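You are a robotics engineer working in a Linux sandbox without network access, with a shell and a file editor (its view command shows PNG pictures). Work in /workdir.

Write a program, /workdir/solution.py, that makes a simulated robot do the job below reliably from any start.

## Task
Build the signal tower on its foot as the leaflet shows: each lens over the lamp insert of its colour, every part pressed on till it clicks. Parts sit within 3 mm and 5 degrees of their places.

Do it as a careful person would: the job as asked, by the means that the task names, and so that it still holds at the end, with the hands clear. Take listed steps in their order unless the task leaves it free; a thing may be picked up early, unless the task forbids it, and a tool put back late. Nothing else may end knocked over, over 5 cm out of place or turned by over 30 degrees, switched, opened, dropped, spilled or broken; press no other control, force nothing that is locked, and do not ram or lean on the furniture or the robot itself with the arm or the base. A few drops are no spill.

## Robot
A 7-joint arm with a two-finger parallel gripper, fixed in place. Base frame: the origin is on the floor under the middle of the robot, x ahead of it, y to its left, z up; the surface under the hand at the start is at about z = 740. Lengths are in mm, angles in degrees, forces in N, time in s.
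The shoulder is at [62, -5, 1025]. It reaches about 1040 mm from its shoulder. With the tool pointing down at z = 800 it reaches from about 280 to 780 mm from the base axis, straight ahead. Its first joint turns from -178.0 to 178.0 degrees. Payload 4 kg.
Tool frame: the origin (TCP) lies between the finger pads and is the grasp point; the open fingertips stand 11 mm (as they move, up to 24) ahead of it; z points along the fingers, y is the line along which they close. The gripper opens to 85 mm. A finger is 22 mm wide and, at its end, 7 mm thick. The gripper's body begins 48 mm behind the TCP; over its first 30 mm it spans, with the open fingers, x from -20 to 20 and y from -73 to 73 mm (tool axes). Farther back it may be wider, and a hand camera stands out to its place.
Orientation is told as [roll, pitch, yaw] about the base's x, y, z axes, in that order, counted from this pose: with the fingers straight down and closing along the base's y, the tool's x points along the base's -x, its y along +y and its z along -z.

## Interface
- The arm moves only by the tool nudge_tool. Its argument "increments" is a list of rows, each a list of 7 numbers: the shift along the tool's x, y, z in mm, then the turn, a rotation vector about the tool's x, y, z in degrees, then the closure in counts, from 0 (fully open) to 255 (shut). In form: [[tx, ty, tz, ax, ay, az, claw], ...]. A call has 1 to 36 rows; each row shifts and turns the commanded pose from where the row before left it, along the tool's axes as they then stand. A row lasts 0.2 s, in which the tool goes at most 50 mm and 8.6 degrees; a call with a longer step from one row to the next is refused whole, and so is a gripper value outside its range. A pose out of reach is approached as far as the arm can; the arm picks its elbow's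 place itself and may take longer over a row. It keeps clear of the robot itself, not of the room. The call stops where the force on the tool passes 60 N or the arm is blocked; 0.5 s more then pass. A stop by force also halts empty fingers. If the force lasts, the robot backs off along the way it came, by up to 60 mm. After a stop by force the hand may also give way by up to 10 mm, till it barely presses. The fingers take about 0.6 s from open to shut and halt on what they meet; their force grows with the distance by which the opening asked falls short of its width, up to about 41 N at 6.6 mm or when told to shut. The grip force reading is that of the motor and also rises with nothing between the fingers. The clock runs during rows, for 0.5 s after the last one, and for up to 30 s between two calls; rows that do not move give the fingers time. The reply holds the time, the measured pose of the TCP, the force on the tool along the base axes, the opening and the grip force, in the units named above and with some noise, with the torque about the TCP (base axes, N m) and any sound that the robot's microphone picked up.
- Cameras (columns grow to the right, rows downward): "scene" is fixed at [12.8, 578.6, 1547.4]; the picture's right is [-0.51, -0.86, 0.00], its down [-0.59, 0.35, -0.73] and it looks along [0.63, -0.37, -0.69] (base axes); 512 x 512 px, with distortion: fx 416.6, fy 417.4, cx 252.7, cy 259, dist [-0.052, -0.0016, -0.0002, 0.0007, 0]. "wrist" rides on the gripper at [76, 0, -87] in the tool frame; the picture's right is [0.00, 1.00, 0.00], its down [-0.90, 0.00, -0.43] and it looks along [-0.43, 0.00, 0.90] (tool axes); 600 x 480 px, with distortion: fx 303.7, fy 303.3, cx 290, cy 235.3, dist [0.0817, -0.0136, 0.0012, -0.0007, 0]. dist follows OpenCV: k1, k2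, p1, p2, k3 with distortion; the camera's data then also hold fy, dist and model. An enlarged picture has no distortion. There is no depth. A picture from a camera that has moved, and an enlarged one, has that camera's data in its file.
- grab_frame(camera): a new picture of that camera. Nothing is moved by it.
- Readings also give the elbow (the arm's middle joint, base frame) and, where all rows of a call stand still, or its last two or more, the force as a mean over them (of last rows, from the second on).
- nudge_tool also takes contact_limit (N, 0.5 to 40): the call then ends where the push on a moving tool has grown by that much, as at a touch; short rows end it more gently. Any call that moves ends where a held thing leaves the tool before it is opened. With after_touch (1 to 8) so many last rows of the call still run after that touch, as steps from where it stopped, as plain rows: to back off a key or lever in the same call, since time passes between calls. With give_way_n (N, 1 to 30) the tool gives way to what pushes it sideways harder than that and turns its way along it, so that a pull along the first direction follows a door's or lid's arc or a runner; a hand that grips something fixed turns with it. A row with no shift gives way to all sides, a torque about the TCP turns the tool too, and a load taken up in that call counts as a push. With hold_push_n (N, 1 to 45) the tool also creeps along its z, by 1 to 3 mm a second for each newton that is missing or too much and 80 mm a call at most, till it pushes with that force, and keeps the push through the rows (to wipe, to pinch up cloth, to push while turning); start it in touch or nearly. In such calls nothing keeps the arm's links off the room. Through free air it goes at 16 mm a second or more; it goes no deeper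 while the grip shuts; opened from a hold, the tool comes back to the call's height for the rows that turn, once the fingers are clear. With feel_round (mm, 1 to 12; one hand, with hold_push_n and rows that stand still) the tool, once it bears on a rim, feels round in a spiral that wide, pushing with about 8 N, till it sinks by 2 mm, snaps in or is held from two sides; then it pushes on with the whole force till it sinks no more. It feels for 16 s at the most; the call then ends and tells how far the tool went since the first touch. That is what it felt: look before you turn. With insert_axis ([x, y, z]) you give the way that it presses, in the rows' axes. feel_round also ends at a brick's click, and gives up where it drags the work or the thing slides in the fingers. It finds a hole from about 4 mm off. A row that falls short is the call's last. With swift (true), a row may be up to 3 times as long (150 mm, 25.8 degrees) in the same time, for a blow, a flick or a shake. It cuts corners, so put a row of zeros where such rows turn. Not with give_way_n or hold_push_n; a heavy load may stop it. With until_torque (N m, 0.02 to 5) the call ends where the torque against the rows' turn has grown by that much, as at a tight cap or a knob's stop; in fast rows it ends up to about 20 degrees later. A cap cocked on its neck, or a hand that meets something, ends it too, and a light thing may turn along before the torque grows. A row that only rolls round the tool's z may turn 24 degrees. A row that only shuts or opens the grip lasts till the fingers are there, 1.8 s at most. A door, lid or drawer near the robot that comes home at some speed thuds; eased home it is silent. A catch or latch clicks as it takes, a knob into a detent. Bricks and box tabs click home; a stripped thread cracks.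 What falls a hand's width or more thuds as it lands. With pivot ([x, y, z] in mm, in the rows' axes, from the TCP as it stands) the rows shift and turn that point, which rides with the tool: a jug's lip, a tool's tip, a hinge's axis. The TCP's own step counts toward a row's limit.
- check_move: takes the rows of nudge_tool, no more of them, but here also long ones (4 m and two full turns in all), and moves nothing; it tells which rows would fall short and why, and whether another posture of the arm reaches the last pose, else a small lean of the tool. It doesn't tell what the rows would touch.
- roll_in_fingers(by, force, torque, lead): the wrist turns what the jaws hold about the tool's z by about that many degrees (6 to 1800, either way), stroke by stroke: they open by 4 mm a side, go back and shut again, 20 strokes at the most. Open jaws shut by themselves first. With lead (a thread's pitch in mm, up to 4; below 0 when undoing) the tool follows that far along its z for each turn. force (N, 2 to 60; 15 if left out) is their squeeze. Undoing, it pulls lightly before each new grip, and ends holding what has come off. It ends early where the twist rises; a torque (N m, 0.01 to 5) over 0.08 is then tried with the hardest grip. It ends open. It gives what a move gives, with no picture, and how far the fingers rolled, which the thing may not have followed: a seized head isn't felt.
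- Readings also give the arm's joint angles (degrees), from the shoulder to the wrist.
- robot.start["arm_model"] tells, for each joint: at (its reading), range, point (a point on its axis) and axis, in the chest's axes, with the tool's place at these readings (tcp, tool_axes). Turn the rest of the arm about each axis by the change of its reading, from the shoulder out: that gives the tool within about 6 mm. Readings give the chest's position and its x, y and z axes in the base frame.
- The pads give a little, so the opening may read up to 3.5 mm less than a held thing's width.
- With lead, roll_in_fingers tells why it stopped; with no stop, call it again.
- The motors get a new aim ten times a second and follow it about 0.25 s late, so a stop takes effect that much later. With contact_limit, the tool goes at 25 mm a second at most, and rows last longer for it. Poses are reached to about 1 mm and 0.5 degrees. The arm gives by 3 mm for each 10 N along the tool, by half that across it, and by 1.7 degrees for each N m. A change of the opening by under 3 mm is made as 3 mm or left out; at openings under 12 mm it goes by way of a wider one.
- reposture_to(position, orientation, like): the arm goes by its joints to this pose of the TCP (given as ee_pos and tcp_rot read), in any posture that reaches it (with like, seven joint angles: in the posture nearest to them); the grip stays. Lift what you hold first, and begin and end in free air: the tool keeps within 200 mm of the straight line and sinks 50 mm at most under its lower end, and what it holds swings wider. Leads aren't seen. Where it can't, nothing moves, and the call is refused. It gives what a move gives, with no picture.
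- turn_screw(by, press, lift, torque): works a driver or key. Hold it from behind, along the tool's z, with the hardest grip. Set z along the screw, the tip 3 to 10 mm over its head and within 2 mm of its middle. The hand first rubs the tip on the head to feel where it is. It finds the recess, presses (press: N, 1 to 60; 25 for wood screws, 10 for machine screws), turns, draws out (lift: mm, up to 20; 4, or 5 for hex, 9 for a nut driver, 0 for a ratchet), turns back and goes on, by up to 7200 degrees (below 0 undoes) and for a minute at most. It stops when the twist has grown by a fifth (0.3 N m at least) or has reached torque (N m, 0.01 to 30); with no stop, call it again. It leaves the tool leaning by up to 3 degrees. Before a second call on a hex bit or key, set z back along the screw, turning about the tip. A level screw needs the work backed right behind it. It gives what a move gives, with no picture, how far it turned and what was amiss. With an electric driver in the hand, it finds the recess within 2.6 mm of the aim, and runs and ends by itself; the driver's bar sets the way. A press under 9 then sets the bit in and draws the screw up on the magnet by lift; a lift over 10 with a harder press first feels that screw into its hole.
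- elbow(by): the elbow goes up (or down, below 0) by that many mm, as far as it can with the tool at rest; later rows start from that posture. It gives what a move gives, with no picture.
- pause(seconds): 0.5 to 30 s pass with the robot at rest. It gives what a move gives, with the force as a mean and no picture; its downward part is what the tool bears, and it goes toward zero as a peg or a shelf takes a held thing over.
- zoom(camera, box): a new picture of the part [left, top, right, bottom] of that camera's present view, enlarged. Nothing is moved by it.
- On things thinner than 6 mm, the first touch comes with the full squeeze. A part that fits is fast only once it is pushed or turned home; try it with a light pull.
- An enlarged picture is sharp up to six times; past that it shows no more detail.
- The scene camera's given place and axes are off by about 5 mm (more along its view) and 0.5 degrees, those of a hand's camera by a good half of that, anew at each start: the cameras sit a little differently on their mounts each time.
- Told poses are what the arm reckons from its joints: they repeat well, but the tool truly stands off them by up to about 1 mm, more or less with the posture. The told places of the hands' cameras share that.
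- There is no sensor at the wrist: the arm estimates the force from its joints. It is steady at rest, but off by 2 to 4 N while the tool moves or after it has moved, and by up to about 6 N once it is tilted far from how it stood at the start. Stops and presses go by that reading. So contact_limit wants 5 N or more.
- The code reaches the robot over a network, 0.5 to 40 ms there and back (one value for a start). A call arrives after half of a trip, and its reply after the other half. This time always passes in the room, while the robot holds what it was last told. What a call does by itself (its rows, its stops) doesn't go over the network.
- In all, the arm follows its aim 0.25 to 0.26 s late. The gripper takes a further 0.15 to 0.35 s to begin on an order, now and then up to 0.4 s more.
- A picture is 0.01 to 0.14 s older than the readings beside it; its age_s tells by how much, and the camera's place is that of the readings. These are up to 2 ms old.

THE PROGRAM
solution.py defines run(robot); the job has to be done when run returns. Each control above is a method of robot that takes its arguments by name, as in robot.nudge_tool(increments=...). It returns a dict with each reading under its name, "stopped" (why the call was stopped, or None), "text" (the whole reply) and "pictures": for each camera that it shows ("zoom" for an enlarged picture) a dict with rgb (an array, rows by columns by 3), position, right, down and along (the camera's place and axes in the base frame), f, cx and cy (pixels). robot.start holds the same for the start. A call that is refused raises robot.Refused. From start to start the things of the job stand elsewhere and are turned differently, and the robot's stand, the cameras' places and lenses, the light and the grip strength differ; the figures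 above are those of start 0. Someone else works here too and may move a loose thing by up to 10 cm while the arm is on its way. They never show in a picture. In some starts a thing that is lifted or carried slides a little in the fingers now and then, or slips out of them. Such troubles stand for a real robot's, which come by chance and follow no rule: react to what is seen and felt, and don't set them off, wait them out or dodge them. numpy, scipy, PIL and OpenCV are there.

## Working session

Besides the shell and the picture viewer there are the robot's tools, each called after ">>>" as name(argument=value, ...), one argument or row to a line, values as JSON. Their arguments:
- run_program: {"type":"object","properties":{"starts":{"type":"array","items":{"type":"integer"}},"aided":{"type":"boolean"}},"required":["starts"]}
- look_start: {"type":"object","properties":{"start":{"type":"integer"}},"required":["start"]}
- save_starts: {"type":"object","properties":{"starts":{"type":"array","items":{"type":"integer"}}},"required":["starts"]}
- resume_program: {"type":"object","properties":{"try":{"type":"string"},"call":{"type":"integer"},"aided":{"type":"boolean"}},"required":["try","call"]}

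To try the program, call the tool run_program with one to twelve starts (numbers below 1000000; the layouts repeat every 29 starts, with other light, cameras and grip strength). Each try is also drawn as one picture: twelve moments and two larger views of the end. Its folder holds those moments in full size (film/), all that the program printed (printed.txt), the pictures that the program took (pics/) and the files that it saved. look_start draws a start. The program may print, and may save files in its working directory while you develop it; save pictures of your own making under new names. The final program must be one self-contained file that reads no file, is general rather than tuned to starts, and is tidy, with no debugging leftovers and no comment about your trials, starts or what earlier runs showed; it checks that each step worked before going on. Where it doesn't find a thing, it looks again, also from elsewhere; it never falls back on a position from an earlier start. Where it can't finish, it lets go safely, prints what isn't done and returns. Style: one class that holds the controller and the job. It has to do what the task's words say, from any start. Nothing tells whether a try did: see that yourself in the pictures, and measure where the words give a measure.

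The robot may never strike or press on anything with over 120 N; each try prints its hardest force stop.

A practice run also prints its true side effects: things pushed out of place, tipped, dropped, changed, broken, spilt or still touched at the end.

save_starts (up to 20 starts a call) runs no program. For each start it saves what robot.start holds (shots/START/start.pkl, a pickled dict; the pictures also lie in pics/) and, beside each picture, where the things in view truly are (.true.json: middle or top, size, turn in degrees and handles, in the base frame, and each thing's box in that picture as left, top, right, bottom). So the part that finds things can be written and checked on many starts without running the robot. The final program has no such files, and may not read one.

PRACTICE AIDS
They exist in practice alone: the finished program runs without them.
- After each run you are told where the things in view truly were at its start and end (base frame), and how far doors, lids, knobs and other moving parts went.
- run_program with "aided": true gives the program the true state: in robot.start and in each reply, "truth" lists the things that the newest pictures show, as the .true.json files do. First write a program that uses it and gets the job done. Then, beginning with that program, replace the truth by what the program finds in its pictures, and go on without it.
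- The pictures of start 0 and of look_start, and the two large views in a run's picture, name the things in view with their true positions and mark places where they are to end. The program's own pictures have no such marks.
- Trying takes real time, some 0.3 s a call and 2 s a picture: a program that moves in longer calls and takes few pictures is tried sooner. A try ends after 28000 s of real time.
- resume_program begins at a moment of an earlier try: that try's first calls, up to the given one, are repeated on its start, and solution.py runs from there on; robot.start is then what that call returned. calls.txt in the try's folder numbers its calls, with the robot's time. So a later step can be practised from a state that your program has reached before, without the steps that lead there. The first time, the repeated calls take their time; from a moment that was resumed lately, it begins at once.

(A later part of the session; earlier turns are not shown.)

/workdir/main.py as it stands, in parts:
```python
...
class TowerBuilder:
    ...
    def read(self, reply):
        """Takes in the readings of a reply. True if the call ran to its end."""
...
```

```bash
cd /workdir && sed -n 700,1070p main.py
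```

```text
        fits = [self.refine(view, segments, guess, base, axis, shifts, np.radians(turns(axis)).reshape(-1, 3),
                            others, [*windows, .7, .5, .35, .3]) for guess, base, axis, windows in starts]
        return max(fits, key=lambda fit: fit.score)

    # ------------------------------------------------------------ finding things
    def tower(self):
        """The foot with what is built on it, as one solid."""
        segments, level = [self.foot.segments], self.foot.height
        for part in self.built:
            segments.append(part.segments + (level - part.sink) * np.array([1, 0, 1, 0, 0]))
            level += 0 if part.kind == "insert" else part.height - part.sink
        return np.vstack(segments), self.foot.base, UP

    def solids_near(self, place, without=None):
        """The solids that may hide what is at a place."""
        solids = [(p.segments, p.base, p.axis) for p in self.loose() if p.base is not None and p is not without
                  and np.linalg.norm(p.base - place) < 130]
        if self.foot.base is not None and without is not self.foot and np.linalg.norm(self.foot.base - place) < 300:
            solids.append(self.tower())
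        return solids

    def floor_at(self, place):
        """The height of what a part would lie on below a place."""
        if self.plate_yaw is not None and cone(self.rim() - UP * 5, UP, 60, 27)(place) < 0:
            return self.rim()[2]
        if self.plate_yaw is not None and block(self.foot.base, self.plate_yaw, *PLATE[:2], np.inf)(place) < 2:
            return self.table + PLATE[2]
        if self.holder and block(*self.holder, np.inf)(place) < -3:
            return self.table + HOLDER_HEIGHT
        return self.table

    def fit_resting(self, view, part, guesses, spread, height=0):
        """Fits a part that stands or lies, from guesses that are good to a spread in mm."""
        def turns(axis):
            return [] if abs(axis[2]) > .9 else [UP * 8, square_to(axis)[0] * 2 * height]
        return self.fit(view, part.segments, guesses, [[spread, 0, 0], [0, spread, 0], [0, 0, height + 1e-3]],
                        turns, self.solids_near(guesses[0][0], part))

    def rests(self, view, part, pixel, axes):
        """Poses with the given axes in which a part would rest with its middle at a pixel."""
        poses = []
        for axis in axes:
            above = (part.radius if abs(axis[2]) < .9 else part.middle if axis[2] > 0
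                     else part.height - part.middle)
            floors = [self.table]
            if self.plate_yaw is not None:
                floors = {self.floor_at(self.on_level(view, pixel[None], level + above)[0])
                          for level in (self.table + PLATE[2], self.rim()[2])}
            poses += [(self.on_level(view, pixel[None], floor + above)[0] - axis * part.middle, axis)
                      for floor in floors]
        return poses

    def seeds(self, view, mask, smallest, largest):
        """The middles of those blobs on the table whose half width lies in a range of mm."""
        depth = cv2.GaussianBlur(cv2.distanceTransform(mask.astype(np.uint8), cv2.DIST_L2, 5), (0, 0), 1)
        rows, columns = np.nonzero((depth == maximum_filter(depth, 7)) & (depth > 1.2))
        found = []
        for i in np.argsort(-depth[rows, columns])[:60]:
            pixel, radius = np.array([columns[i], rows[i]], float), depth[rows[i], columns[i]]
            place = self.on_level(view, pixel[None], self.table + 15)[0]
            width = radius * ((place - view.eye) @ view.axes[:, 2]) / view.focal[0]
            on_leaflet = self.leaflet and self.leaflet_distance(np.linspace(view.eye, place, 30)).min() < -20
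            on_table = cv2.pointPolygonTest(self.top, place[:2], True) > 10 and np.linalg.norm(place[:2]) < 1050
            if (smallest < width < largest and on_table and not on_leaflet
                    and all(np.linalg.norm(pixel - other) > 1.5 * size for other, size in found)):
                found.append((pixel, radius))
        return [pixel for pixel, _ in found[:4]]

    def unexplained(self, view, wanted):
        """The pixels that show neither the hand, the leaflet nor a thing that is already placed."""
        mask = view.beyond_hand.copy()
        outlines = [view.paper] if view.paper is not None else []
        for part in self.loose():
            if part.base is not None:
                outlines.append(self.project(view, self.hull_points(part, part.base, part.axis)))
        if self.foot.base is not None and wanted.colour == BLACK:
            shaft = Record(radius=27, height=self.rim()[2] - self.table)
            outlines += [self.project(view, self.hull_points(solid, self.foot.base, UP))
                         for solid in (shaft, Record(radius=38, height=16))]
        for outline in outlines:
            cv2.fillConvexPoly(mask, cv2.convexHull(np.clip(outline, -2000, 2000).round().astype(np.int32)), 0)
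        return mask > 0

    def candidates(self, view, part):
        """The pixels of a whole picture at which a part may be, by its colour and size."""
        def closed(mask, size=5):
            return cv2.morphologyEx(mask.astype(np.uint8), cv2.MORPH_CLOSE, np.ones((size, size))) > 0

        brightness = view.value / view.level
        if part.kind == "cap":
            around = cv2.medianBlur(np.clip(brightness * 128, 0, 255).astype(np.uint8), 121) / 128
            mask, widths = (brightness > 1.06 * around) & (np.abs(view.chroma) < .06), (5, 34)
        elif part.colour == BLACK:
            mask = (brightness < .6) & (np.abs(view.chroma) < .15)
            if part is self.foot:
                mask |= (view.channels[BRASS] > .2) & (brightness < 1.3)
            mask, widths = closed(mask, 3), (17, 50)
        else:
            mask, widths = closed(view.channels[part.colour] > .2), (4, 16 if part.kind == "insert" else 36)
        return self.seeds(view, mask & self.unexplained(view, part), *widths)

    def detect(self, view, part):
        """Looks for a part anywhere in a whole picture and notes its pose."""
        lying = [heading(a) for a in range(0, 360, 15)]
        families = {"insert": [lying, [UP, -UP]], "foot": [[UP]]}.get(part.kind, [[UP], [-UP] + lying])
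        seeds = self.candidates(view, part)
        for axes in families:
            fits = [self.fit_resting(view, part, self.rests(view, part, pixel, axes), part.radius / 2.2)
                    for pixel in seeds]
            fits = [fit for fit in fits if self.is_plausible(view, part, fit)]
            if fits:
                best = max(fits, key=lambda fit: fit.score)
                part.base, part.axis = best.base, best.axis
                if self.plate_yaw is not None and (part.kind == "insert" or best.axis[2] < .9):
                    self.inspect(part, lying + [UP, -UP])
                return

    def is_plausible(self, view, part, fit):
        """Whether a fit shows a part. Any edge suits the grey cap, so it must also be pale and lie free."""
        if (fit.seen < .7 or fit.score < (.8 if part.kind == "cap" else .6)
                or any(np.linalg.norm(fit.base - place) < 15 for place in part.refuted)):
            return False
        middle = fit.base + fit.axis * part.middle
        column, row = np.clip(self.project(view, middle), 0, view.size - 1).astype(int)
        return part.kind != "cap" or (view.value[row, column] > .75 * view.level
                                      and self.clearance(middle[None], self.obstacles(part)) > 0)

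    def inspect(self, part, axes=None, spread=2.5):
        """Measures a resting part in an enlarged picture; one that isn't there becomes unknown."""
        middle = part.base + part.axis * part.middle
        view = self.look(middle, np.hypot(part.radius, part.height / 2) + 4 * spread)
        if axes:
            guesses = self.rests(view, part, self.project(view, middle), axes)
        else:
            both_ways = part.kind == "insert" and abs(part.axis[2]) < .9
            guesses = [(middle - axis * part.middle, axis) for axis in (part.axis, -part.axis)[:1 + both_ways]]
        fit = self.fit_resting(view, part, guesses, spread, height=.7)
        if fit.seen < .45:
            return True
        if fit.score < .68:
            middle = fit.base + fit.axis * part.middle
            axes = [turn(side, lean) @ fit.axis for side in square_to(fit.axis) for lean in (-12, 0, 12)]
            sight = unit(middle - view.eye)
            leaning = self.fit(view, part.segments, [(middle - axis * part.middle, axis) for axis in axes],
                               [*np.multiply(square_to(sight), spread), 5 * sight],
                               lambda axis: np.multiply(square_to(axis), 8), self.solids_near(middle, part))
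            fit = leaning if leaning.score > fit.score + .1 else fit
        part.base, part.axis = (fit.base, fit.axis) if fit.score > .55 else (None, None)
        return part.base is not None

    def scan(self, overview=False):
        """Takes a whole picture and brings all that it shows up to date."""
        view = self.look()
        pixels = np.mgrid[2:view.size[1]:4, 2:view.size[0]:4][::-1].reshape(2, -1).T
        free = ~np.isfinite(self.hand_depth(view, self.rays(view, pixels))).reshape(view.size[::-1] // 4)
        view.beyond_hand = cv2.resize(cv2.erode(free.astype(np.uint8), np.ones((3, 3))), tuple(view.size))
        view.level = np.median(view.value[(view.beyond_hand > 0) & (np.abs(view.chroma) < .03) & (view.value > .6)])
        if overview:
            self.find_top(view)
        self.find_paper(view)
        self.find_holder(view)
        for part in self.loose():
            if part.base is not None:
                fit = self.fit_resting(view, part, [(part.base, part.axis)], 3)
                if fit.seen > .75 and fit.score < .5:
                    part.base = None
                elif fit.seen > .75 and fit.score > .7:
                    part.base, part.axis = fit.base, fit.axis
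        rank = ["lens", "foot", "insert", "buzzer", "cap"]
        for part in sorted(self.loose() + [self.foot], key=lambda p: rank.index(p.kind)):
            if part.base is None:
                self.detect(view, part)
        return view

    def find_top(self, view):
        """Extends the known table top by the largest smooth, grey patch of a picture."""
        smooth = cv2.GaussianBlur(view.channels[BLACK], (0, 0), 1.5)
        relief = cv2.morphologyEx(smooth, cv2.MORPH_GRADIENT, np.ones((3, 3)))
        mask = (relief < .03) & (np.abs(view.chroma) < .06) & (view.value > .6 * view.level) & (view.beyond_hand > 0)
        mask = cv2.erode(cv2.medianBlur(mask.astype(np.uint8), 3), np.ones((9, 9)))
        patches = cv2.findContours(mask, cv2.RETR_EXTERNAL, cv2.CHAIN_APPROX_NONE)[0]
        if patches:
            points = self.on_level(view, max(patches, key=cv2.contourArea)[:, 0].astype(float), self.table)
            self.top = cv2.convexHull(np.vstack([self.top, points[:, None, :2].astype(np.float32)]))

    def find_paper(self, view):
        """Notes the outline of the leaflet, which is brighter and warmer than the table."""
        warmth = cv2.GaussianBlur((view.chroma * np.exp(-.7j)).real, (0, 0), 2)
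        mask = (view.value > 1.18 * view.level) & (warmth > .012) & (warmth < .15) & (view.beyond_hand > 0)
        mask = cv2.morphologyEx(mask.astype(np.uint8), cv2.MORPH_OPEN, np.ones((5, 5)))
        count, labels, stats, _ = cv2.connectedComponentsWithStats(cv2.dilate(mask, np.ones((9, 9))))
        view.paper = None
        if count > 1 and stats[1:, 4].max() > 1500:
            view.paper = np.argwhere((labels == stats[1:, 4].argmax() + 1) & (mask > 0))[::3, ::-1].astype(float)
            self.paper.append(self.on_level(view, view.paper, self.table))

    def place_leaflet(self):
        """Takes the longest straight side of the paper that faces the robot as its ground edge."""
        points = np.vstack(self.paper or [np.zeros((0, 3))])
        points = points[np.linalg.norm(points - self.middle, axis=1) < 750]
        if len(points) < 100:
            return
        sides = []
        for yaw in azimuth(points.mean(0)) + np.arange(-50, 50.5, 1):
            behind = points @ heading(yaw)
            front = np.percentile(behind, .2)
            edge = points[behind < front + 12] @ heading(yaw + 90)
            sides.append((len(np.unique(edge // 15)), -np.ptp(behind), yaw, front, *np.percentile(edge, [1, 99])))
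        _, _, yaw, front, low, high = max(sides)
        middle = heading(yaw) * front + heading(yaw + 90) * (low + high) / 2 + UP * self.table
        self.leaflet = (middle, yaw, max(LEAFLET.width - (high - low) / 2, LEAFLET.width / 2) + 10)

    def find_holder(self, view):
        """Notes the wooden insert holder, where it is seen whole."""
        mask = (view.channels[BRASS] > .22) & (view.value > .95 * view.level)
        mask = cv2.morphologyEx(mask.astype(np.uint8), cv2.MORPH_OPEN, np.ones((3, 3)))
        for contour in cv2.findContours(mask, cv2.RETR_EXTERNAL, cv2.CHAIN_APPROX_NONE)[0]:
            points = self.on_level(view, contour[:, 0].astype(float), self.table + HOLDER_HEIGHT)
            (x, y), (length, width), yaw = cv2.minAreaRect(points[:, :2].astype(np.float32))
            if width > length:
                length, width, yaw = width, length, yaw + 90
            if 188 < length < 220 and 36 < width < 60:
                self.holder = (np.array([x, y, self.table]), yaw, length / 2 + 1, width / 2 + 1)

    def find_plate(self, views):
        """Finds how the foot's plate is turned, from the contrast along its sides."""
        share = np.linspace(-.95, .95, 40)[:, None]
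        scores = {}
        for yaw, view in product(range(180), views):
            for long, wide, side in ((0, 1, 0), (1, 0, 90), (0, 1, 180), (1, 0, 270)):
                out, along = heading(yaw + side), heading(yaw + side + 90)
                line = self.foot.base + UP * PLATE[2] + out * PLATE[long] + share * along * PLATE[wide]
                pixels = self.project(view, line[:, None] + np.linspace(-2, 2, 5)[:, None] * out)
                profile = map_coordinates(view.channels[BLACK], [pixels[..., 1], pixels[..., 0]],
                                          order=1, mode="nearest")
                scores[yaw] = scores.get(yaw, 0) + np.abs(np.median(np.diff(profile), axis=0)).sum()
        self.plate_yaw = max(scores, key=scores.get)

    def survey(self, wanted, least=1):
        """Looks over the table from ever more places, till the wanted things are found.

        From straight above a lens shows only its black top, so blobs that nothing
        accounts for are looked at from nearby and at a slant.
        """
        def missing():
            return [part for part in wanted if part.base is None]

        leads, followed = [], []
        for count, (side, radius, tilt) in enumerate(VIEWPOINTS, 1):
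            towards = azimuth(self.middle) + side
            if self.visit(heading(towards) * radius + UP * (self.table + 340), tool_frame(tilt, towards)):
                view = self.scan(overview=True)
                leads += [self.on_level(view, pixel[None], self.table + 20)[0]
                          for part in missing() + [self.foot] for pixel in self.candidates(view, part)]
            while leads and missing() and count >= 5 and self.plate_yaw is not None:
                lead = leads.pop()
                if self.clearance(lead[None], self.obstacles() + followed) > 10:
                    followed.append(cone(lead - UP, UP, 2, 30))
                    self.look_closer(lead, (-10, 55))
            if count >= least and not missing():
                return True
        return False

    def look_closer(self, place, tilts):
        """Scans a place from nearby, with the first tilt of the tool and from the first side that allow it."""
        for tilt, side in product(tilts, (0, 45, -45, 90, -90)):
            rotation = tool_frame(tilt, azimuth(place) + side)
            if self.visit(place - rotation[:, 2] * 130, rotation):
                self.scan()
                return

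    def calibrate(self):
        """Measures the foot from several sides, which also tells how the camera sits on its mount."""
        rows, values, views = [], [], []
        outwards = azimuth(self.foot.base)
        for side, tilt, distance, aside in ((0, 35, 280, 170), (-90, 0, 65, 0), (-90, 30, 110, 0), (0, 0, 55, 0),
                                            (0, 35, 70, 0), (90, 30, 110, 0), (90, 0, 65, 0), (0, 35, 280, -170)):
            rotation = tool_frame(tilt, outwards + side)
            if not self.visit(self.rim() + rotation @ [0, aside, -distance], rotation):
                continue
            view = self.look(self.foot.base + UP * 20, 75)
            fit = self.fit(view, self.foot.segments, [(self.foot.base, UP)], np.diag([5, 5, 5]),
                           others=self.solids_near(self.foot.base, self.foot))
            if fit.score < .55:
                continue
            lever = np.cross(np.eye(3), self.rotation.T @ (fit.base - view.eye)).T
            root = np.linalg.cholesky(np.linalg.inv(fit.covariance + .4 ** 2 * np.eye(3))).T
            rows.append(root @ np.c_[np.eye(3), -self.rotation, -self.rotation @ lever])
            values.append(root @ (fit.base - self.foot.base))
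            views.append(view)
        if len(views) < 3:
            raise RuntimeError("the foot could not be measured")
        prior = np.diag(1 / np.array([50, 50, 1, 3, 3, 3, .006, .006, .006]))
        solution = np.linalg.lstsq(np.vstack(rows + [prior]), np.concatenate(values + [np.zeros(9)]), rcond=None)[0]
        self.foot.base = self.foot.base + solution[:3]
        self.mount_shift, self.mount_turn = solution[3:6], solution[6:]
        self.table = self.foot.base[2]
        for view in views:
            view.eye = view.eye + view.rotation @ self.mount_shift
            view.axes = Rotation.from_rotvec(view.rotation @ self.mount_turn).as_matrix() @ view.axes
        self.find_plate([view for view in views if np.linalg.norm(view.eye - self.foot.base) < 350])

    # ------------------------------------------------------------ planning grips
    def seat(self, part):
        """Where the base of the next part belongs."""
        return self.rim() - UP * part.sink

    def is_seated(self, part):
        return (part.base is not None and np.linalg.norm(part.base - self.seat(part)) < 5
                and angle_between(part.axis, UP) < 8)

    def goals(self, part, aside):
        """Where a part may be put, best first: on the tower, or on a free spot for a better grip."""
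        spots = np.array([heading(azimuth(self.middle) + side) * radius + UP * self.table
                          for side in range(-45, 46, 3) for radius in range(440, 700, 20)])
        things = self.obstacles(part)
        room = np.min([distance(spots + UP * 10) for distance in things], 0)
        outside = [max(-cv2.pointPolygonTest(self.area, (x, y), True), 0) for x, y, _ in spots]
        spot = spots[np.argmax(np.minimum(room, 110) - 2 * np.array(outside)
                               + .2 * np.minimum(np.linalg.norm(spots - self.foot.base, axis=1), 250)
                               - .1 * np.abs(np.linalg.norm(spots[:, :2], axis=1) - 560))]
        goals = [] if aside else [Record(base=self.seat(part), axis=UP, cost=0, on_tower=True)]
        if part.kind != "insert":
            goals.append(Record(base=spot, axis=UP, cost=200, on_tower=False))
        for side in (0, 45, -45, 90, -90, 135, -135):
            axis = heading(azimuth(spot) + 180 + side)
            goals.append(Record(base=spot + UP * part.radius - axis * part.middle, axis=axis,
                                cost=250 + abs(side) / 2, on_tower=False))
        return goals

    def room_for(self, position, rotation, openings, obstacles):
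        """The room between the hand and each obstacle; the hand's body keeps a few mm more."""
        local = np.vstack([hand_points(opening) for opening in openings])
        points, spare = position + local @ rotation.T, 4 * (local[:, 2] < -40)
        if (points[:, 2] - 2 * spare).min() < self.table + 1:
            return np.array([-np.inf])
        return np.array([(distance(points) - spare).min() for distance in obstacles])

    def choose(self, options, without, gaps, limit=np.inf):
        """The cheapest of some tool poses that the arm reaches from above with the hand clear.

        An option has a position, a rotation, the width between the fingers, a lift
        and a cost. The chosen one also gets an opening and its joints when lifted.
        """
        obstacles, best = self.obstacles(without), None
        for option in sorted(options, key=lambda option: option.cost):
            if option.cost >= limit:
                break
            joints, awkward = self.posture(option.position + UP * option.lift, option.rotation,
                                           self.joints, -option.lift)
            for gap in gaps:
                cost, opening = option.cost + awkward + 9 * (gaps[0] - gap), option.width + 2 * gap
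                if cost >= limit:
                    break
                room = self.room_for(option.position, option.rotation, (option.width, opening), obstacles)
                cost += (.5 * np.maximum(10 - room, 0) ** 2 + 25 * np.maximum(2.5 - room, 0)).sum()
                if room.min() > .5 and cost < limit and self.arm_clearance(joints, obstacles) > 10:
                    best, limit = Record(**{**vars(option), "cost": cost}, opening=opening, joints=joints), cost
        return best

    def plan_place(self, hold, goals, limit=np.inf):
        """The tool pose that brings a part, held in a given way, to the tower or else to the best other goal."""
        best = None
        for goal in goals:
            options = []
            for rotation in rolls(goal.axis, hold.axis):
                tilt, position = angle_between(rotation[:, 2], -UP), goal.base - rotation @ hold.base
                if goal.on_tower and tilt < 95:
                    lift, drop = self.summit()[2] + hold.part.radius - goal.base[2], 0
                    cost = 60 * ((rotation @ self.mount.eye)[2] < 0)
                elif not goal.on_tower and tilt < 62:
```

```bash
cd /workdir && sed -n 1070,1430p main.py
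```

```text
                elif not goal.on_tower and tilt < 62:
                    lowest = position[2] + (hand_points(hold.width) @ rotation[2]).min()
                    lift, drop = 65, np.clip(self.table + 1.5 - lowest, 0, 20)
                    cost = 15 * drop
                else:
                    continue
                options.append(Record(position=position + UP * drop, rotation=rotation, width=hold.width, lift=lift,
                                      goal=Record(base=goal.base + UP * drop, axis=goal.axis, on_tower=goal.on_tower),
                                      cost=goal.cost + cost + tilt ** 2 / 80))
            best = self.choose(options, hold.part, [5], best.cost if best else limit) or best
            if best and goal.on_tower:
                break
        return best

    def holds_of(self, part, rotation):
        """How a resting part best lies between the pads of a tool so turned, and ways near their edges."""
        axis, up = rotation.T @ part.axis, rotation[2]
        by_ends = abs(axis[1]) > .7
        width, level = (part.height, part.height / 2) if by_ends else (2 * part.radius, np.mean(part.band))
        line = (np.arange(-6, 7)[:, None] * np.array([1., 0, 0]) if by_ends
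                else (np.arange(*part.band)[:, None] + .5 - level) * axis)
        tip = fingertip(width)
        middles = np.mgrid[-14:15, 0:1, -30:9:.5].reshape(3, -1).T + UP * tip
        contact = middles[:, None] + line
        touching = (np.abs(contact[..., 0]) < 9.5) & (np.abs(contact[..., 2] - tip + 18) < 17)
        overlap = touching.sum(1)
        centre = (contact * touching[..., None]).sum(1) / np.maximum(overlap, 1)[:, None]
        bases = middles - axis * level
        corners = np.array(list(product((-11, 11), (-width / 2 - 7, width / 2 + 7), [tip])))
        floor = self.floor_at(part.base + part.axis * part.middle)
        over_floor = (corners @ up).min() - bases @ up + part.base[2] - floor
        over_base = (corners @ axis).min() - bases @ axis - part.bare if axis[2] < .2 and not by_ends else 4
        inmost = bases[:, 2] + min(axis[2] * part.height, 0) - part.radius * np.hypot(*axis[:2])
        merit = (np.minimum(overlap, 24) - .3 * np.abs((centre - bases) @ axis - part.middle)
                 - .2 * np.abs(centre[:, 0]) + .3 * np.minimum(tip - centre[:, 2], 10)
                 + .6 * np.minimum(over_floor, 4) + .2 * np.minimum(over_floor, 12)
                 + .5 * np.minimum(over_base, 4) - 8 * (over_base < 0))
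        merit[(overlap < 8) | (over_floor < 1.8) | (inmost < tip - 52)] = -np.inf
        if not np.isfinite(merit).any():
            return []
        pulls = [(0, 0, 0), (0, 0, 1.5), *product((-3, -1.3, 1.3, 3), [0], (0, 3))]
        return [Record(part=part, base=bases[i], axis=axis, width=width,
                       cost=2 * max(16 - overlap[i], 0) + 4 * (merit.max() - merit[i]))
                for i in {np.argmax(merit + middles @ pull) for pull in pulls}]

    def plan_grip(self, part, goals):
        """The tool pose for picking a part that also suits putting it down."""
        best, limit, sight = None, np.inf, unit(self.mount.eye)
        leans = sorted(range(-170, 190, 10), key=abs)
        for axis in [turn([0, 1., 0], lean) @ -UP for lean in leans] + [heading(90), heading(-90)]:
            grips = []
            for rotation in rolls(part.axis, axis):
                tilt, slant = angle_between(rotation[:, 2], -UP), abs(rotation[2, 1])
                cost = tilt ** 2 / 80 + 80 * slant + 2 * max(28 - angle_between(axis, sight), 0)
                for hold in self.holds_of(part, rotation) if tilt < 62 and slant < .55 and cost < limit else ():
                    position = part.base - rotation @ hold.base
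                    lowest = position[2] + (hand_points(hold.width) @ rotation[2]).min()
                    grips.append(Record(position=position, rotation=rotation, width=hold.width, hold=hold,
                                        lift=max(self.table + 62 - lowest, 30), cost=cost + hold.cost))
            grip = self.choose(grips, part, [8, 5.5, 3.5, 2], limit)
            place = grip and self.plan_place(grip.hold, goals, limit - grip.cost)
            if place:
                best, limit = grip, grip.cost + place.cost
                best.cost = limit
        return best

    # ------------------------------------------------------------ handling a part
    def pick(self, part, grip):
        """Takes a part, measuring it again at each stage of the way down. True if it is held."""
        planned = (part.base, part.axis)
        if not self.travel(grip.position + UP * grip.lift, grip.rotation, grip.joints, grip.opening):
            return False
        self.scan()
        for height, tolerance in ((12, 7), (0, 3), (0, 2.5)):
            if part.base is None or not self.inspect(part):
                break
            if np.linalg.norm(part.base - planned[0]) > tolerance or angle_between(part.axis, planned[1]) > 10:
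                break
            planned = (part.base, part.axis)
            rotation = swing(grip.rotation @ grip.hold.axis, part.axis) @ grip.rotation
            position = part.base - rotation @ grip.hold.base
            if np.linalg.norm(position - self.position) < 2:
                return self.lift(part, grip)
            if height and self.room_for(position, rotation, [grip.opening], self.obstacles(part)).min() < -.5:
                break
            if not self.move(position + UP * height, rotation, contact_limit=10):
                break
        if part.base is None:
            part.refuted.append(planned[0])
        self.move(self.aim[0] + UP * max(grip.position[2] + grip.lift - self.aim[0][2], 0))
        return False

    def lift(self, part, grip):
        """Shuts the fingers on a part and lifts it; one that slides far is set back. True if it is held."""
        base, axis = self.rotation.T @ (part.base - self.position), self.rotation.T @ part.axis
        part.taken = len(self.sounds)
        self.grip(0)
        if not -5 < self.opening - grip.width < 3:
            part.base = None
            self.grip(grip.opening)
            self.rise(grip.lift)
            return False
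        base[1], axis = grip.hold.base[1], grip.hold.axis if abs(axis[1]) > .7 else unit(axis * [1, 0, 1])
        self.held = Record(part=part, base=base, axis=axis, width=grip.width, score=1)
        self.rise(grip.lift, speed=80)
        if self.measure_held():
            slide = self.held.base - base + (self.held.axis - axis) * part.middle
            if (np.linalg.norm(slide) > 2 + .4 * part.radius
                    and self.lower(Record(base=part.base, axis=part.axis, on_tower=False), grip.lift)):
                self.let_go(grip.opening, grip.lift)
        return self.held is not None

    def measure_held(self):
        """Measures how the held part lies in the fingers, where it may have slid. False if it is gone."""
        if not self.held:
            return False
        held, part = self.held, self.held.part
        x, y, z = self.rotation.T
        for _ in range(2):
            base, axis = self.held_base(), self.rotation @ held.axis
            middle = base + axis * part.middle
            view = self.look(middle, np.hypot(part.radius, part.height / 2) + 10)
            sight = unit(np.cross(y, np.cross(middle - view.eye, y)))
            others = self.solids_near(middle)
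            fits = [self.fit(view, part.segments, [(base, axis)], [2 * np.cross(sight, y), y, 2 * sight],
                             lambda _: [x, 3 * y, z], others)]
            if fits[0].score < min(held.score - .04, .74):
                slides = np.outer(np.arange(-.3, 1.1, .25) * part.radius, y * y[2] - UP)
                for leaning in turn(y, [0, -8, 8, -16, 16, -26, 26, -38, 38]) @ axis:
                    fits.append(self.fit(view, part.segments, [(middle + slide - leaning * part.middle, leaning)
                                                               for slide in slides],
                                         [4 * np.cross(sight, y), y, 4 * sight], lambda _: [x, 5 * y, z], others))
            fit = max(fits, key=lambda fit: fit.score - .004 * angle_between(fit.axis, axis)
                      - .002 * np.linalg.norm(fit.base - base) - .04 * (fit is not fits[0]))
            if fit.score > .4:
                held.base, held.axis = self.rotation.T @ (fit.base - self.position), self.rotation.T @ fit.axis
                held.score = fit.score
            if fit is fits[0]:
                break
        return True

    def held_base(self):
        return self.position + self.rotation @ self.held.base

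    def bring(self, base, axis, **options):
        """Moves the held part to a pose nearby. True if it got there, still held."""
        correction = swing(self.rotation @ self.held.axis, axis)
        shift = base - correction @ self.rotation @ self.held.base - self.position
        return self.move(self.aim[0] + shift, correction @ self.aim[1], **options) and self.held is not None

    def put(self, goals):
        """Carries the held part to a goal and lets it go there."""
        part = self.held.part
        for miss in (0, 0, 2, -2, 4, -4):
            place = self.held and self.plan_place(self.held, goals)
            if not place:
                return
            if not self.travel(place.position + UP * place.lift, place.rotation, place.joints):
                continue
            if self.lower(place.goal, place.lift, miss):
                self.let_go(place.opening, place.lift + 20)
                return
            if not self.held:
                part.base, part.axis = place.goal.base, place.goal.axis

    def lower(self, goal, lift, miss=0):
        """Lowers the held part to just above its goal; where it is blocked, it is lifted again."""
        base = goal.base
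        if self.measure_held() and self.bring(base + UP * lift, goal.axis, contact_limit=10):
            engaged, rest = (self.held.part.sink, self.held.part.hover) if goal.on_tower else (4, 1)
            if goal.on_tower:
                from_camera = unit((self.rotation @ (self.held.base - self.mount.eye)) * [1, 1, 0])
                base = base + self.tower_offset(from_camera) + miss * from_camera
            if self.measure_held() and self.bring(base + UP * (engaged + 4), goal.axis, contact_limit=10):
                if self.measure_held() and np.linalg.norm((self.held_base() - base)[:2]) > .5:
                    self.bring(base + UP * (engaged + 3), goal.axis, contact_limit=10)
                near = max(4.5, rest + 1.5)
                for limit, slack in ((8, near), (10, max(.65 * engaged, near))):
                    if self.held:
                        self.bring(base + UP * rest, goal.axis, speed=12, contact_limit=limit)
                    if self.held and self.held_base()[2] < base[2] + slack:
                        return True
        self.rise(max(base[2] + lift - self.held_base()[2], 15) if self.held else lift)
        return False

    def tower_offset(self, from_camera):
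        """How far from its known place the tower is seen, from beside the pose for setting a part on."""
        start, part, offset = self.aim[0], self.held.part, np.zeros(3)
        sideways = self.rotation[:, 1] * [1, 1, 0] * (part.radius + 55)
        segments, base, axis = self.tower()
        ahead, back = from_camera * (0 if part.kind == "insert" else 45), from_camera * -50
        for shift in (ahead, sideways, -sideways, back + sideways, back - sideways):
            if any(self.room_for(start + share * shift, self.rotation, [self.opening], self.obstacles()).min() < 4
                   for share in (.5, 1)):
                continue
            if shift.any() and not self.move(start + shift, speed=80) or not self.held:
                break
            fit = self.fit(self.look(self.rim(), 50), segments, [(base, axis)], np.diag([1.5, 1.5, .5]),
                           others=[(part.segments, self.held_base(), self.rotation @ self.held.axis)])
            if fit.score > .6 and fit.seen > .18:
                offset = (fit.base - base) * [1, 1, 0]
                break
        self.move(start, speed=80)
        return offset

    def let_go(self, opening, lift):
        part = self.held.part
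        part.base, part.axis = self.held_base() - UP, self.rotation @ self.held.axis
        self.held = None
        self.grip(opening)
        self.rise(lift)

    def press(self, part):
        """Checks that a part sits on the tower and presses it till it has clicked."""
        top, tip = self.seat(part) + UP * part.height, fingertip(part.thumb)
        options = [Record(position=top - rotation @ [-11 * np.sign(tilt), 0, tip], rotation=rotation,
                          width=part.thumb, lift=30, cost=abs(tilt) + 10 * (tilt < 0))
                   for tilt in (10, 20, 30, 40, -10, -20, -30)
                   for rotation in (tool_frame(tilt, towards) for towards in range(0, 360, 20))]
        pose = self.choose(options, part, [0])
        if not pose or not self.travel(pose.position + UP * pose.lift, pose.rotation, pose.joints):
            return False
        fit = self.fit(self.look(top - UP * part.height / 2, 48), part.segments, [(self.seat(part), UP)],
                       np.diag([2.5, 2.5, 2]), lambda axis: np.eye(3)[:2] * 3, [self.tower()])
        part.base, part.axis = (fit.base, fit.axis) if fit.score > .45 else (None, None)
        if not self.is_seated(part):
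            return False
        self.grip(part.thumb)
        clicked = False
        for force in PRESS_FORCES:
            if not self.move(pose.position + UP * 4.5, contact_limit=8):
                break
            start = len(self.sounds)
            self.push(force, 3.5, till_click=part.thumb and not self.heard("pop", self.last_press))
            clicked = self.heard("snap", part.taken) and not self.heard("pop", start)
            if clicked:
                self.last_press = len(self.sounds)
                break
        self.rise(pose.lift + 10)
        return clicked

    def push(self, force, gap, till_click):
        """Touches gently from a gap above, pushes straight down, and eases off the same way.

        The tool is aimed along the arm's give, so that it doesn't pull sideways.
        """
        give, resting, start = self.give(), self.force[2], len(self.sounds)
        touch, way = -give * (gap + 2) / give[2], -give * (force - 5 + gap / give[2])
        self.move(self.aim[0] + touch, speed=5, rest=0)
        self.move(self.aim[0] + way - touch, speed=15, rest=3)
        for _ in range(3):
            missing = force - abs(self.force[2] - resting)
            if missing < 2 or till_click and self.heard("snap", start):
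                break
            step = -give * min(missing, 8)
            self.move(self.aim[0] + step, speed=15, rest=3)
            way = way + step
        self.move(self.aim[0] - way, speed=25, rest=3)

    # ------------------------------------------------------------ the job
    def prepare(self):
        """Finds the foot and the leaflet, measures the foot, and then finds the parts."""
        if not self.survey([self.foot], least=3):
            raise RuntimeError("the foot was not found")
        self.place_leaflet()
        self.calibrate()
        for part in self.parts:
            part.base = None
        self.survey(self.parts, least=3)
        places = [thing.base[:2] for thing in self.parts + [self.foot] if thing.base is not None]
        self.area = cv2.convexHull(np.array(places, np.float32))

    def find(self, part):
        """Looks for a part from near the hand, then from all over the table, at last even where it was ruled out."""
        if part.base is None and self.visit(self.position + UP * 60, self.rotation):
            self.scan()
        if part.base is None and not self.survey([part]):
            part.refuted = []
            if not self.survey([part]):
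                raise RuntimeError(f"the {part.name} was not found")

    def is_shaken(self):
        """Whether a joint of the tower has popped since the last press."""
        return bool(self.built) and self.heard("pop", self.last_press)

    def fetch(self, part, aside=False):
        """Brings a part to the tower, or to a free spot for a better grip. False if it offers no grip."""
        goals = self.goals(part, aside)
        grip = self.plan_grip(part, goals)
        if grip and self.pick(part, grip):
            if not self.is_shaken():
                self.put(goals)
            if self.held:
                self.put(self.goals(part, aside=True))
            if self.held:
                raise RuntimeError(f"the {part.name} could not be put down")
        return grip is not None

    def make_room(self, part):
        """Takes a closer look at a part that is hemmed in; moves a neighbour aside, or else seeks it anew."""
        self.look_closer(part.base, [30])
        if part.base is None or self.plan_grip(part, self.goals(part, aside=False)):
            return
        others = [(np.linalg.norm(other.base - part.base), other) for other in self.loose()
                  if other is not part and other.base is not None]
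        if not any(self.fetch(other, aside=True) for distance, other in sorted(others, key=lambda pair: pair[0])
                   if distance < 120) and part.base is not None:
            part.refuted.append(part.base)
            part.base = None

    def clear_foot(self):
        """Moves those parts away from the foot that the tower would hem in once it has grown."""
        for count, _ in product(range(2, len(self.parts)), range(3)):
            part = self.parts[count]
            if part.base is not None and np.linalg.norm(part.base - self.foot.base) < 120:
                self.built = self.parts[:count]
                grip = self.plan_grip(part, self.goals(part, aside=False))
                self.built = []
                if not grip or grip.cost > 260:
                    self.fetch(part, aside=True)

    def advance(self):
        """Makes one try at the next part. After a joint has popped, the top part is checked again."""
        part = self.parts[len(self.built)]
        self.find(part)
        on_tower = self.floor_at(part.base + part.axis * part.middle) > self.table + HOLDER_HEIGHT
        if self.is_shaken() and not on_tower:
            self.built.pop()
        elif not self.is_seated(part) and not self.fetch(part):
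            self.make_room(part)
        elif self.is_seated(part) and self.press(part):
            self.built.append(part)

    def withdraw(self):
        """Lays down what is still held and takes the hand away."""
        if self.held:
            self.move(self.aim[0] - UP * (self.position[2] - self.table), contact_limit=8)
        if self.held:
            self.let_go(self.held.width + 10, 60)
        towards = azimuth(self.middle)
        self.visit(heading(towards) * 450 + UP * (self.table + 360), tool_frame(10, towards))

    def build(self):
        """Does the whole job and tells how it ended."""
        try:
            self.prepare()
            self.clear_foot()
            for _ in range(TRIES):
                if len(self.built) < len(self.parts):
                    self.advance()
            if len(self.built) < len(self.parts):
                raise RuntimeError("the tries are used up")
        except (RuntimeError, ValueError, cv2.error, self.robot.Refused) as trouble:
            print(f"Stopped: {trouble}. Not mounted: {', '.join(p.name for p in self.parts[len(self.built):])}.")
        else:
            print("The tower is built; every part has clicked home.")
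        self.withdraw()


def run(robot):
    TowerBuilder(robot).build()
```

```bash
cd /workdir && cp main.py solution.py && python -m pyflakes solution.py; python -c "import ast;ast.parse(open('solution.py').read())" && cp main.py tmp/main_v5.py
```

```text
python3.13: No module named pyflakes
```

>>> run_program(
  starts=[150,151,152,153,154,155,156,157,158,159,160,161],
  aided=false,
)

```text
start 150: the program ran to its end; ended at 612 s after 426 calls; force stops 0; side effects: none; picture: runs/044_start150/film.png
truly, at the start (base frame, mm): blue lamp insert middle [680.0, -188.0, 758.0], turned 81.0 degrees; blue tower lens middle [599.0, -49.0, 765.0], turned 51.0 degrees; green lamp insert middle [528.0, -169.0, 750.0], turned -133.0 degrees; green tower lens middle [761.0, 1.0, 765.0], turned 26.0 degrees; orange lamp insert middle [470.0, -572.0, 750.0], turned -127.0 degrees; orange tower lens middle [750.0, -284.0, 765.0], turned -55.0 degrees; red lamp insert middle [391.0, -234.0, 750.0], turned -94.0 degrees; red tower lens middle [767.0, -167.0, 765.0], turned 99.0 degrees; black tower buzzer middle [610.0, -352.0, 758.0], turned 60.0 degrees; grey tower cap middle [496.0, -441.0, 749.0], turned -18.0 degrees; insert holder middle [438.0, -354.0, 748.0], turned -135.0 degrees
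truly, at the end (base frame, mm): blue tower lens middle [629.0, -205.0, 811.0], turned 35.0 degrees; green tower lens middle [629.0, -205.0, 854.0], turned 10.0 degrees; orange tower lens middle [629.0, -205.0, 898.0], turned -38.0 degrees; red tower lens middle [629.0, -205.0, 941.0], turned 116.0 degrees; black tower buzzer middle [629.0, -205.0, 977.0], turned 75.0 degrees; grey tower cap middle [629.0, -205.0, 999.0], turned 12.0 degrees; insert holder middle [438.0, -354.0, 748.0], turned -135.0 degrees
The tower is built; every part has clicked home.

start 151: the program ran to its end; ended at 727 s after 486 calls; force stops 0; side effects: none; picture: runs/044_start151/film.png
truly, at the start (base frame, mm): blue lamp insert middle [741.0, -120.0, 750.0], turned -106.0 degrees; blue tower lens middle [574.0, 360.0, 765.0], turned 82.0 degrees; green lamp insert middle [460.0, -242.0, 750.0], turned 74.0 degrees; green tower lens middle [698.0, -11.0, 765.0], turned 169.0 degrees; orange lamp insert middle [631.0, -310.0, 750.0], turned 99.0 degrees; orange tower lens middle [451.0, 220.0, 765.0], turned 152.0 degrees; red lamp insert middle [497.0, 5.0, 750.0], turned -150.0 degrees; red tower lens middle [567.0, 195.0, 765.0], turned -29.0 degrees; black tower buzzer middle [692.0, 203.0, 758.0], turned 110.0 degrees; grey tower cap middle [862.0, -222.0, 749.0], turned 73.0 degrees; insert holder middle [560.0, -190.0, 748.0], turned -90.0 degrees; signal tower leaflet middle [902.0, 294.0, 873.0], turned -82.0 degrees
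truly, at the end (base frame, mm): blue tower lens middle [590.0, 50.0, 811.0], turned 48.0 degrees; green tower lens middle [590.0, 50.0, 854.0], turned 161.0 degrees; orange tower lens middle [590.0, 50.0, 898.0], turned 122.0 degrees; red tower lens middle [590.0, 50.0, 941.0], turned -45.0 degrees; black tower buzzer middle [590.0, 50.0, 977.0], turned 103.0 degrees; grey tower cap middle [590.0, 50.0, 999.0], turned 88.0 degrees
The tower is built; every part has clicked home.

start 152: the program ran to its end; ended at 580 s after 399 calls; force stops 0; side effects: none; picture: runs/044_start152/film.png
truly, at the start (base frame, mm): blue lamp insert middle [504.0, 11.0, 750.0], turned 85.0 degrees; blue tower lens middle [752.0, 201.0, 765.0], turned 2.0 degrees; green lamp insert middle [801.0, 124.0, 750.0], turned 68.0 degrees; green tower lens middle [583.0, 378.0, 765.0], turned -35.0 degrees; orange lamp insert middle [727.0, 3.0, 750.0], turned 11.0 degrees; orange tower lens middle [703.0, 286.0, 765.0], turned 134.0 degrees; red lamp insert middle [397.0, -13.0, 750.0], turned -145.0 degrees; red tower lens middle [655.0, 527.0, 765.0], turned -22.0 degrees; black tower buzzer middle [479.0, 196.0, 758.0], turned -142.0 degrees; grey tower cap middle [387.0, -143.0, 749.0], turned 128.0 degrees; insert holder middle [560.0, -90.0, 748.0], turned -90.0 degrees
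truly, at the end (base frame, mm): blue tower lens middle [590.0, 150.0, 811.0], turned -14.0 degrees; green tower lens middle [590.0, 150.0, 854.0], turned -50.0 degrees; orange tower lens middle [590.0, 150.0, 897.0], turned 135.0 degrees; red tower lens middle [590.0, 150.0, 941.0], turned -52.0 degrees; black tower buzzer middle [590.0, 150.0, 977.0], turned -156.0 degrees; grey tower cap middle [590.0, 150.0, 998.0], turned -143.0 degrees; insert holder middle [560.0, -90.0, 748.0], turned -90.0 degrees
The tower is built; every part has clicked home.

start 153: the program ran to its end; ended at 724 s after 479 calls; force stops 0; side effects: none; picture: runs/044_start153/film.png
truly, at the start (base frame, mm): blue lamp insert middle [737.0, 133.0, 750.0], turned -175.0 degrees; blue tower lens middle [750.0, 245.0, 765.0], turned 107.0 degrees; green lamp insert middle [442.0, -31.0, 750.0], turned 180.0 degrees; green tower lens middle [574.0, 615.0, 765.0], turned -35.0 degrees; orange lamp insert middle [792.0, 137.0, 750.0], turned -178.0 degrees; orange tower lens middle [511.0, 260.0, 765.0], turned 101.0 degrees; red lamp insert middle [535.0, 95.0, 750.0], turned 132.0 degrees; red tower lens middle [460.0, 469.0, 765.0], turned 152.0 degrees; black tower buzzer middle [777.0, -90.0, 758.0], turned -84.0 degrees; grey tower cap middle [535.0, -114.0, 749.0], turned -110.0 degrees; insert holder middle [610.0, 60.0, 748.0], turned -90.0 degrees
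truly, at the end (base frame, mm): blue tower lens middle [640.0, 300.0, 811.0], turned 121.0 degrees; green tower lens middle [640.0, 300.0, 854.0], turned -46.0 degrees; orange tower lens middle [640.0, 300.0, 898.0], turned 104.0 degrees; red tower lens middle [640.0, 300.0, 941.0], turned 137.0 degrees; black tower buzzer middle [640.0, 300.0, 977.0], turned -40.0 degrees; grey tower cap middle [640.0, 300.0, 999.0], turned -109.0 degrees; insert holder middle [610.0, 60.0, 748.0], turned -90.0 degrees
The tower is built; every part has clicked home.

start 154: the program ran to its end; ended at 579 s after 407 calls; force stops 0; side effects: none; picture: runs/044_start154/film.png
truly, at the start (base frame, mm): blue lamp insert middle [437.0, -557.0, 750.0], turned -31.0 degrees; blue tower lens middle [608.0, -80.0, 765.0], turned -170.0 degrees; green lamp insert middle [505.0, -139.0, 750.0], turned 52.0 degrees; green tower lens middle [728.0, 5.0, 765.0], turned 141.0 degrees; orange lamp insert middle [409.0, -274.0, 750.0], turned 35.0 degrees; orange tower lens middle [916.0, -4.0, 765.0], turned 11.0 degrees; red lamp insert middle [627.0, -435.0, 750.0], turned -64.0 degrees; red tower lens middle [791.0, -190.0, 765.0], turned 70.0 degrees; black tower buzzer middle [609.0, -322.0, 758.0], turned 3.0 degrees; grey tower cap middle [556.0, -528.0, 749.0], turned -52.0 degrees; insert holder middle [438.0, -354.0, 748.0], turned -135.0 degrees
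truly, at the end (base frame, mm): blue tower lens middle [629.0, -205.0, 811.0], turned -170.0 degrees; green tower lens middle [629.0, -205.0, 854.0], turned 122.0 degrees; orange tower lens middle [629.0, -205.0, 898.0], turned 12.0 degrees; red tower lens middle [629.0, -205.0, 941.0], turned 61.0 degrees; black tower buzzer middle [629.0, -205.0, 977.0], turned 33.0 degrees; grey tower cap middle [629.0, -205.0, 999.0], turned -26.0 degrees; insert holder middle [438.0, -354.0, 748.0], turned -135.0 degrees
The tower is built; every part has clicked home.

start 155: the program ran to its end; ended at 585 s after 404 calls; force stops 0; side effects: none; picture: runs/044_start155/film.png
truly, at the start (base frame, mm): blue lamp insert middle [496.0, -71.0, 750.0], turned -38.0 degrees; blue tower lens middle [446.0, 285.0, 765.0], turned 2.0 degrees; green lamp insert middle [603.0, -131.0, 750.0], turned -132.0 degrees; green tower lens middle [489.0, 463.0, 765.0], turned 103.0 degrees; orange lamp insert middle [657.0, 64.0, 750.0], turned -5.0 degrees; orange tower lens middle [668.0, 488.0, 765.0], turned 155.0 degrees; red lamp insert middle [710.0, -82.0, 750.0], turned -32.0 degrees; red tower lens middle [552.0, 564.0, 765.0], turned 142.0 degrees; black tower buzzer middle [718.0, 165.0, 758.0], turned 94.0 degrees; grey tower cap middle [334.0, 155.0, 749.0], turned -149.0 degrees
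truly, at the end (base frame, mm): blue tower lens middle [590.0, 250.0, 811.0], turned 8.0 degrees; green tower lens middle [590.0, 250.0, 854.0], turned 88.0 degrees; orange tower lens middle [590.0, 250.0, 898.0], turned 139.0 degrees; red tower lens middle [590.0, 250.0, 941.0], turned 132.0 degrees; black tower buzzer middle [590.0, 250.0, 977.0], turned 108.0 degrees; grey tower cap middle [590.0, 250.0, 999.0], turned 135.0 degrees; insert holder middle [560.0, 10.0, 748.0], turned -90.0 degrees
The tower is built; every part has clicked home.

start 156: the program ran to its end; ended at 625 s after 422 calls; force stops 0; side effects: none; picture: runs/044_start156/film.png
truly, at the start (base frame, mm): blue lamp insert middle [487.0, -96.0, 750.0], turned 112.0 degrees; blue tower lens middle [726.0, -255.0, 765.0], turned -169.0 degrees; green lamp insert middle [477.0, -200.0, 750.0], turned -108.0 degrees; green tower lens middle [646.0, -42.0, 765.0], turned 125.0 degrees; orange lamp insert middle [544.0, -325.0, 750.0], turned -107.0 degrees; orange tower lens middle [850.0, -73.0, 765.0], turned 61.0 degrees; red lamp insert middle [654.0, -100.0, 750.0], turned -91.0 degrees; red tower lens middle [695.0, 76.0, 765.0], turned -19.0 degrees; black tower buzzer middle [270.0, -450.0, 758.0], turned 9.0 degrees; grey tower cap middle [622.0, -370.0, 749.0], turned 146.0 degrees
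truly, at the end (base frame, mm): blue tower lens middle [629.0, -205.0, 811.0], turned -164.0 degrees; green tower lens middle [629.0, -205.0, 854.0], turned 124.0 degrees; orange tower lens middle [629.0, -205.0, 898.0], turned 46.0 degrees; red tower lens middle [629.0, -205.0, 941.0], turned -33.0 degrees; black tower buzzer middle [629.0, -205.0, 977.0], turned 54.0 degrees; grey tower cap middle [629.0, -205.0, 999.0], turned 161.0 degrees; insert holder middle [438.0, -353.0, 748.0], turned -135.0 degrees
The tower is built; every part has clicked home.

start 157: the program ran to its end; ended at 658 s after 450 calls; force stops 0; side effects: none; picture: runs/044_start157/film.png
truly, at the start (base frame, mm): blue lamp insert middle [490.0, -112.0, 750.0], turned -140.0 degrees; blue tower lens middle [677.0, 353.0, 765.0], turned 67.0 degrees; green lamp insert middle [790.0, 29.0, 750.0], turned -179.0 degrees; green tower lens middle [809.0, 274.0, 765.0], turned -95.0 degrees; orange lamp insert middle [679.0, -334.0, 750.0], turned -75.0 degrees; orange tower lens middle [549.0, 185.0, 765.0], turned 162.0 degrees; red lamp insert middle [688.0, -107.0, 750.0], turned -156.0 degrees; red tower lens middle [556.0, 49.0, 765.0], turned -88.0 degrees; black tower buzzer middle [773.0, -43.0, 758.0], turned -130.0 degrees; grey tower cap middle [905.0, -238.0, 749.0], turned 68.0 degrees
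truly, at the end (base frame, mm): blue tower lens middle [640.0, 0.0, 811.0], turned 40.0 degrees; green tower lens middle [640.0, 0.0, 854.0], turned -108.0 degrees; orange tower lens middle [640.0, 0.0, 897.0], turned 146.0 degrees; red tower lens middle [640.0, 0.0, 940.0], turned -116.0 degrees; black tower buzzer middle [640.0, 0.0, 977.0], turned -133.0 degrees; grey tower cap middle [640.0, 0.0, 998.0], turned 114.0 degrees
The tower is built; every part has clicked home.

start 158: the program ran to its end; ended at 634 s after 434 calls; force stops 0; side effects: none; picture: runs/044_start158/film.png
truly, at the start (base frame, mm): blue lamp insert middle [443.0, -234.0, 750.0], turned 45.0 degrees; blue tower lens middle [865.0, -122.0, 765.0], turned 53.0 degrees; green lamp insert middle [344.0, -231.0, 750.0], turned -98.0 degrees; green tower lens middle [723.0, -299.0, 765.0], turned 102.0 degrees; orange lamp insert middle [468.0, -284.0, 750.0], turned -164.0 degrees; orange tower lens middle [730.0, -32.0, 765.0], turned 78.0 degrees; red lamp insert middle [573.0, -104.0, 750.0], turned 50.0 degrees; red tower lens middle [572.0, 80.0, 765.0], turned -35.0 degrees; black tower buzzer middle [402.0, -553.0, 758.0], turned -31.0 degrees; grey tower cap middle [578.0, -354.0, 749.0], turned -39.0 degrees; insert holder middle [458.0, -358.0, 748.0], turned -134.0 degrees
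truly, at the end (base frame, mm): blue tower lens middle [629.0, -205.0, 811.0], turned 54.0 degrees; green tower lens middle [629.0, -205.0, 854.0], turned 118.0 degrees; orange tower lens middle [629.0, -205.0, 898.0], turned 61.0 degrees; red tower lens middle [629.0, -205.0, 941.0], turned -64.0 degrees; black tower buzzer middle [629.0, -205.0, 977.0], turned 14.0 degrees; grey tower cap middle [629.0, -205.0, 999.0], turned -25.0 degrees; insert holder middle [458.0, -358.0, 748.0], turned -134.0 degrees
The tower is built; every part has clicked home.

start 159: the program ran to its end; ended at 598 s after 392 calls; force stops 0; side effects: none; picture: runs/044_start159/film.png
truly, at the start (base frame, mm): blue lamp insert middle [502.0, -265.0, 750.0], turned -123.0 degrees; blue tower lens middle [944.0, -211.0, 765.0], turned 67.0 degrees; green lamp insert middle [588.0, -356.0, 750.0], turned -101.0 degrees; green tower lens middle [662.0, -113.0, 765.0], turned -110.0 degrees; orange lamp insert middle [440.0, -201.0, 750.0], turned -22.0 degrees; orange tower lens middle [784.0, -246.0, 765.0], turned 71.0 degrees; red lamp insert middle [481.0, -164.0, 750.0], turned 148.0 degrees; red tower lens middle [941.0, -74.0, 765.0], turned -167.0 degrees; black tower buzzer middle [342.0, -385.0, 758.0], turned -104.0 degrees; grey tower cap middle [664.0, -480.0, 749.0], turned 129.0 degrees; insert holder middle [474.0, -389.0, 748.0], turned -135.0 degrees
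truly, at the end (base frame, mm): blue tower lens middle [665.0, -240.0, 811.0], turned -3.0 degrees; green tower lens middle [665.0, -240.0, 854.0], turned -111.0 degrees; orange tower lens middle [665.0, -240.0, 898.0], turned 89.0 degrees; red tower lens middle [665.0, -240.0, 941.0], turned -153.0 degrees; black tower buzzer middle [665.0, -240.0, 977.0], turned -29.0 degrees; grey tower cap middle [665.0, -240.0, 999.0], turned 157.0 degrees; insert holder middle [474.0, -389.0, 748.0], turned -135.0 degrees
The tower is built; every part has clicked home.

start 160: the program ran to its end; ended at 633 s after 432 calls; force stops 0; side effects: none; picture: runs/044_start160/film.png
truly, at the start (base frame, mm): blue lamp insert middle [756.0, -180.0, 750.0], turned -15.0 degrees; blue tower lens middle [773.0, 59.0, 765.0], turned -68.0 degrees; green lamp insert middle [733.0, 137.0, 750.0], turned 71.0 degrees; green tower lens middle [526.0, 252.0, 765.0], turned -167.0 degrees; orange lamp insert middle [541.0, -5.0, 750.0], turned 63.0 degrees; orange tower lens middle [733.0, 495.0, 765.0], turned 50.0 degrees; red lamp insert middle [726.0, 203.0, 750.0], turned -113.0 degrees; red tower lens middle [760.0, 391.0, 765.0], turned 16.0 degrees; black tower buzzer middle [373.0, -28.0, 758.0], turned -62.0 degrees; grey tower cap middle [512.0, -75.0, 749.0], turned 8.0 degrees
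truly, at the end (base frame, mm): blue tower lens middle [640.0, 200.0, 811.0], turned -54.0 degrees; green tower lens middle [640.0, 200.0, 854.0], turned -180.0 degrees; orange tower lens middle [640.0, 200.0, 897.0], turned 5.0 degrees; red tower lens middle [640.0, 200.0, 940.0], turned 0.0 degrees; black tower buzzer middle [640.0, 200.0, 977.0], turned -116.0 degrees; grey tower cap middle [640.0, 200.0, 998.0], turned 36.0 degrees; insert holder middle [610.0, -40.0, 748.0], turned -90.0 degrees
The tower is built; every part has clicked home.

start 161: the program ran to its end; ended at 630 s after 436 calls; force stops 0; side effects: none; picture: runs/044_start161/film.png
truly, at the start (base frame, mm): blue lamp insert middle [497.0, 5.0, 750.0], turned -172.0 degrees; blue tower lens middle [573.0, 441.0, 765.0], turned -52.0 degrees; green lamp insert middle [484.0, 240.0, 750.0], turned 151.0 degrees; green tower lens middle [660.0, 551.0, 765.0], turned 59.0 degrees; orange lamp insert middle [707.0, 206.0, 750.0], turned 168.0 degrees; orange tower lens middle [700.0, 355.0, 765.0], turned 160.0 degrees; red lamp insert middle [655.0, -23.0, 750.0], turned -142.0 degrees; red tower lens middle [484.0, 373.0, 765.0], turned -96.0 degrees; black tower buzzer middle [734.0, -34.0, 758.0], turned -108.0 degrees; grey tower cap middle [689.0, 91.0, 749.0], turned -133.0 degrees; insert holder middle [560.0, 10.0, 748.0], turned -90.0 degrees
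truly, at the end (base frame, mm): blue tower lens middle [590.0, 250.0, 811.0], turned -69.0 degrees; green tower lens middle [590.0, 250.0, 854.0], turned 45.0 degrees; orange tower lens middle [590.0, 250.0, 897.0], turned 160.0 degrees; red tower lens middle [590.0, 250.0, 941.0], turned -105.0 degrees; black tower buzzer middle [590.0, 250.0, 977.0], turned -72.0 degrees; grey tower cap middle [590.0, 250.0, 998.0], turned -117.0 degrees; insert holder middle [560.0, 10.0, 748.0], turned -90.0 degrees
The tower is built; every part has clicked home.
```

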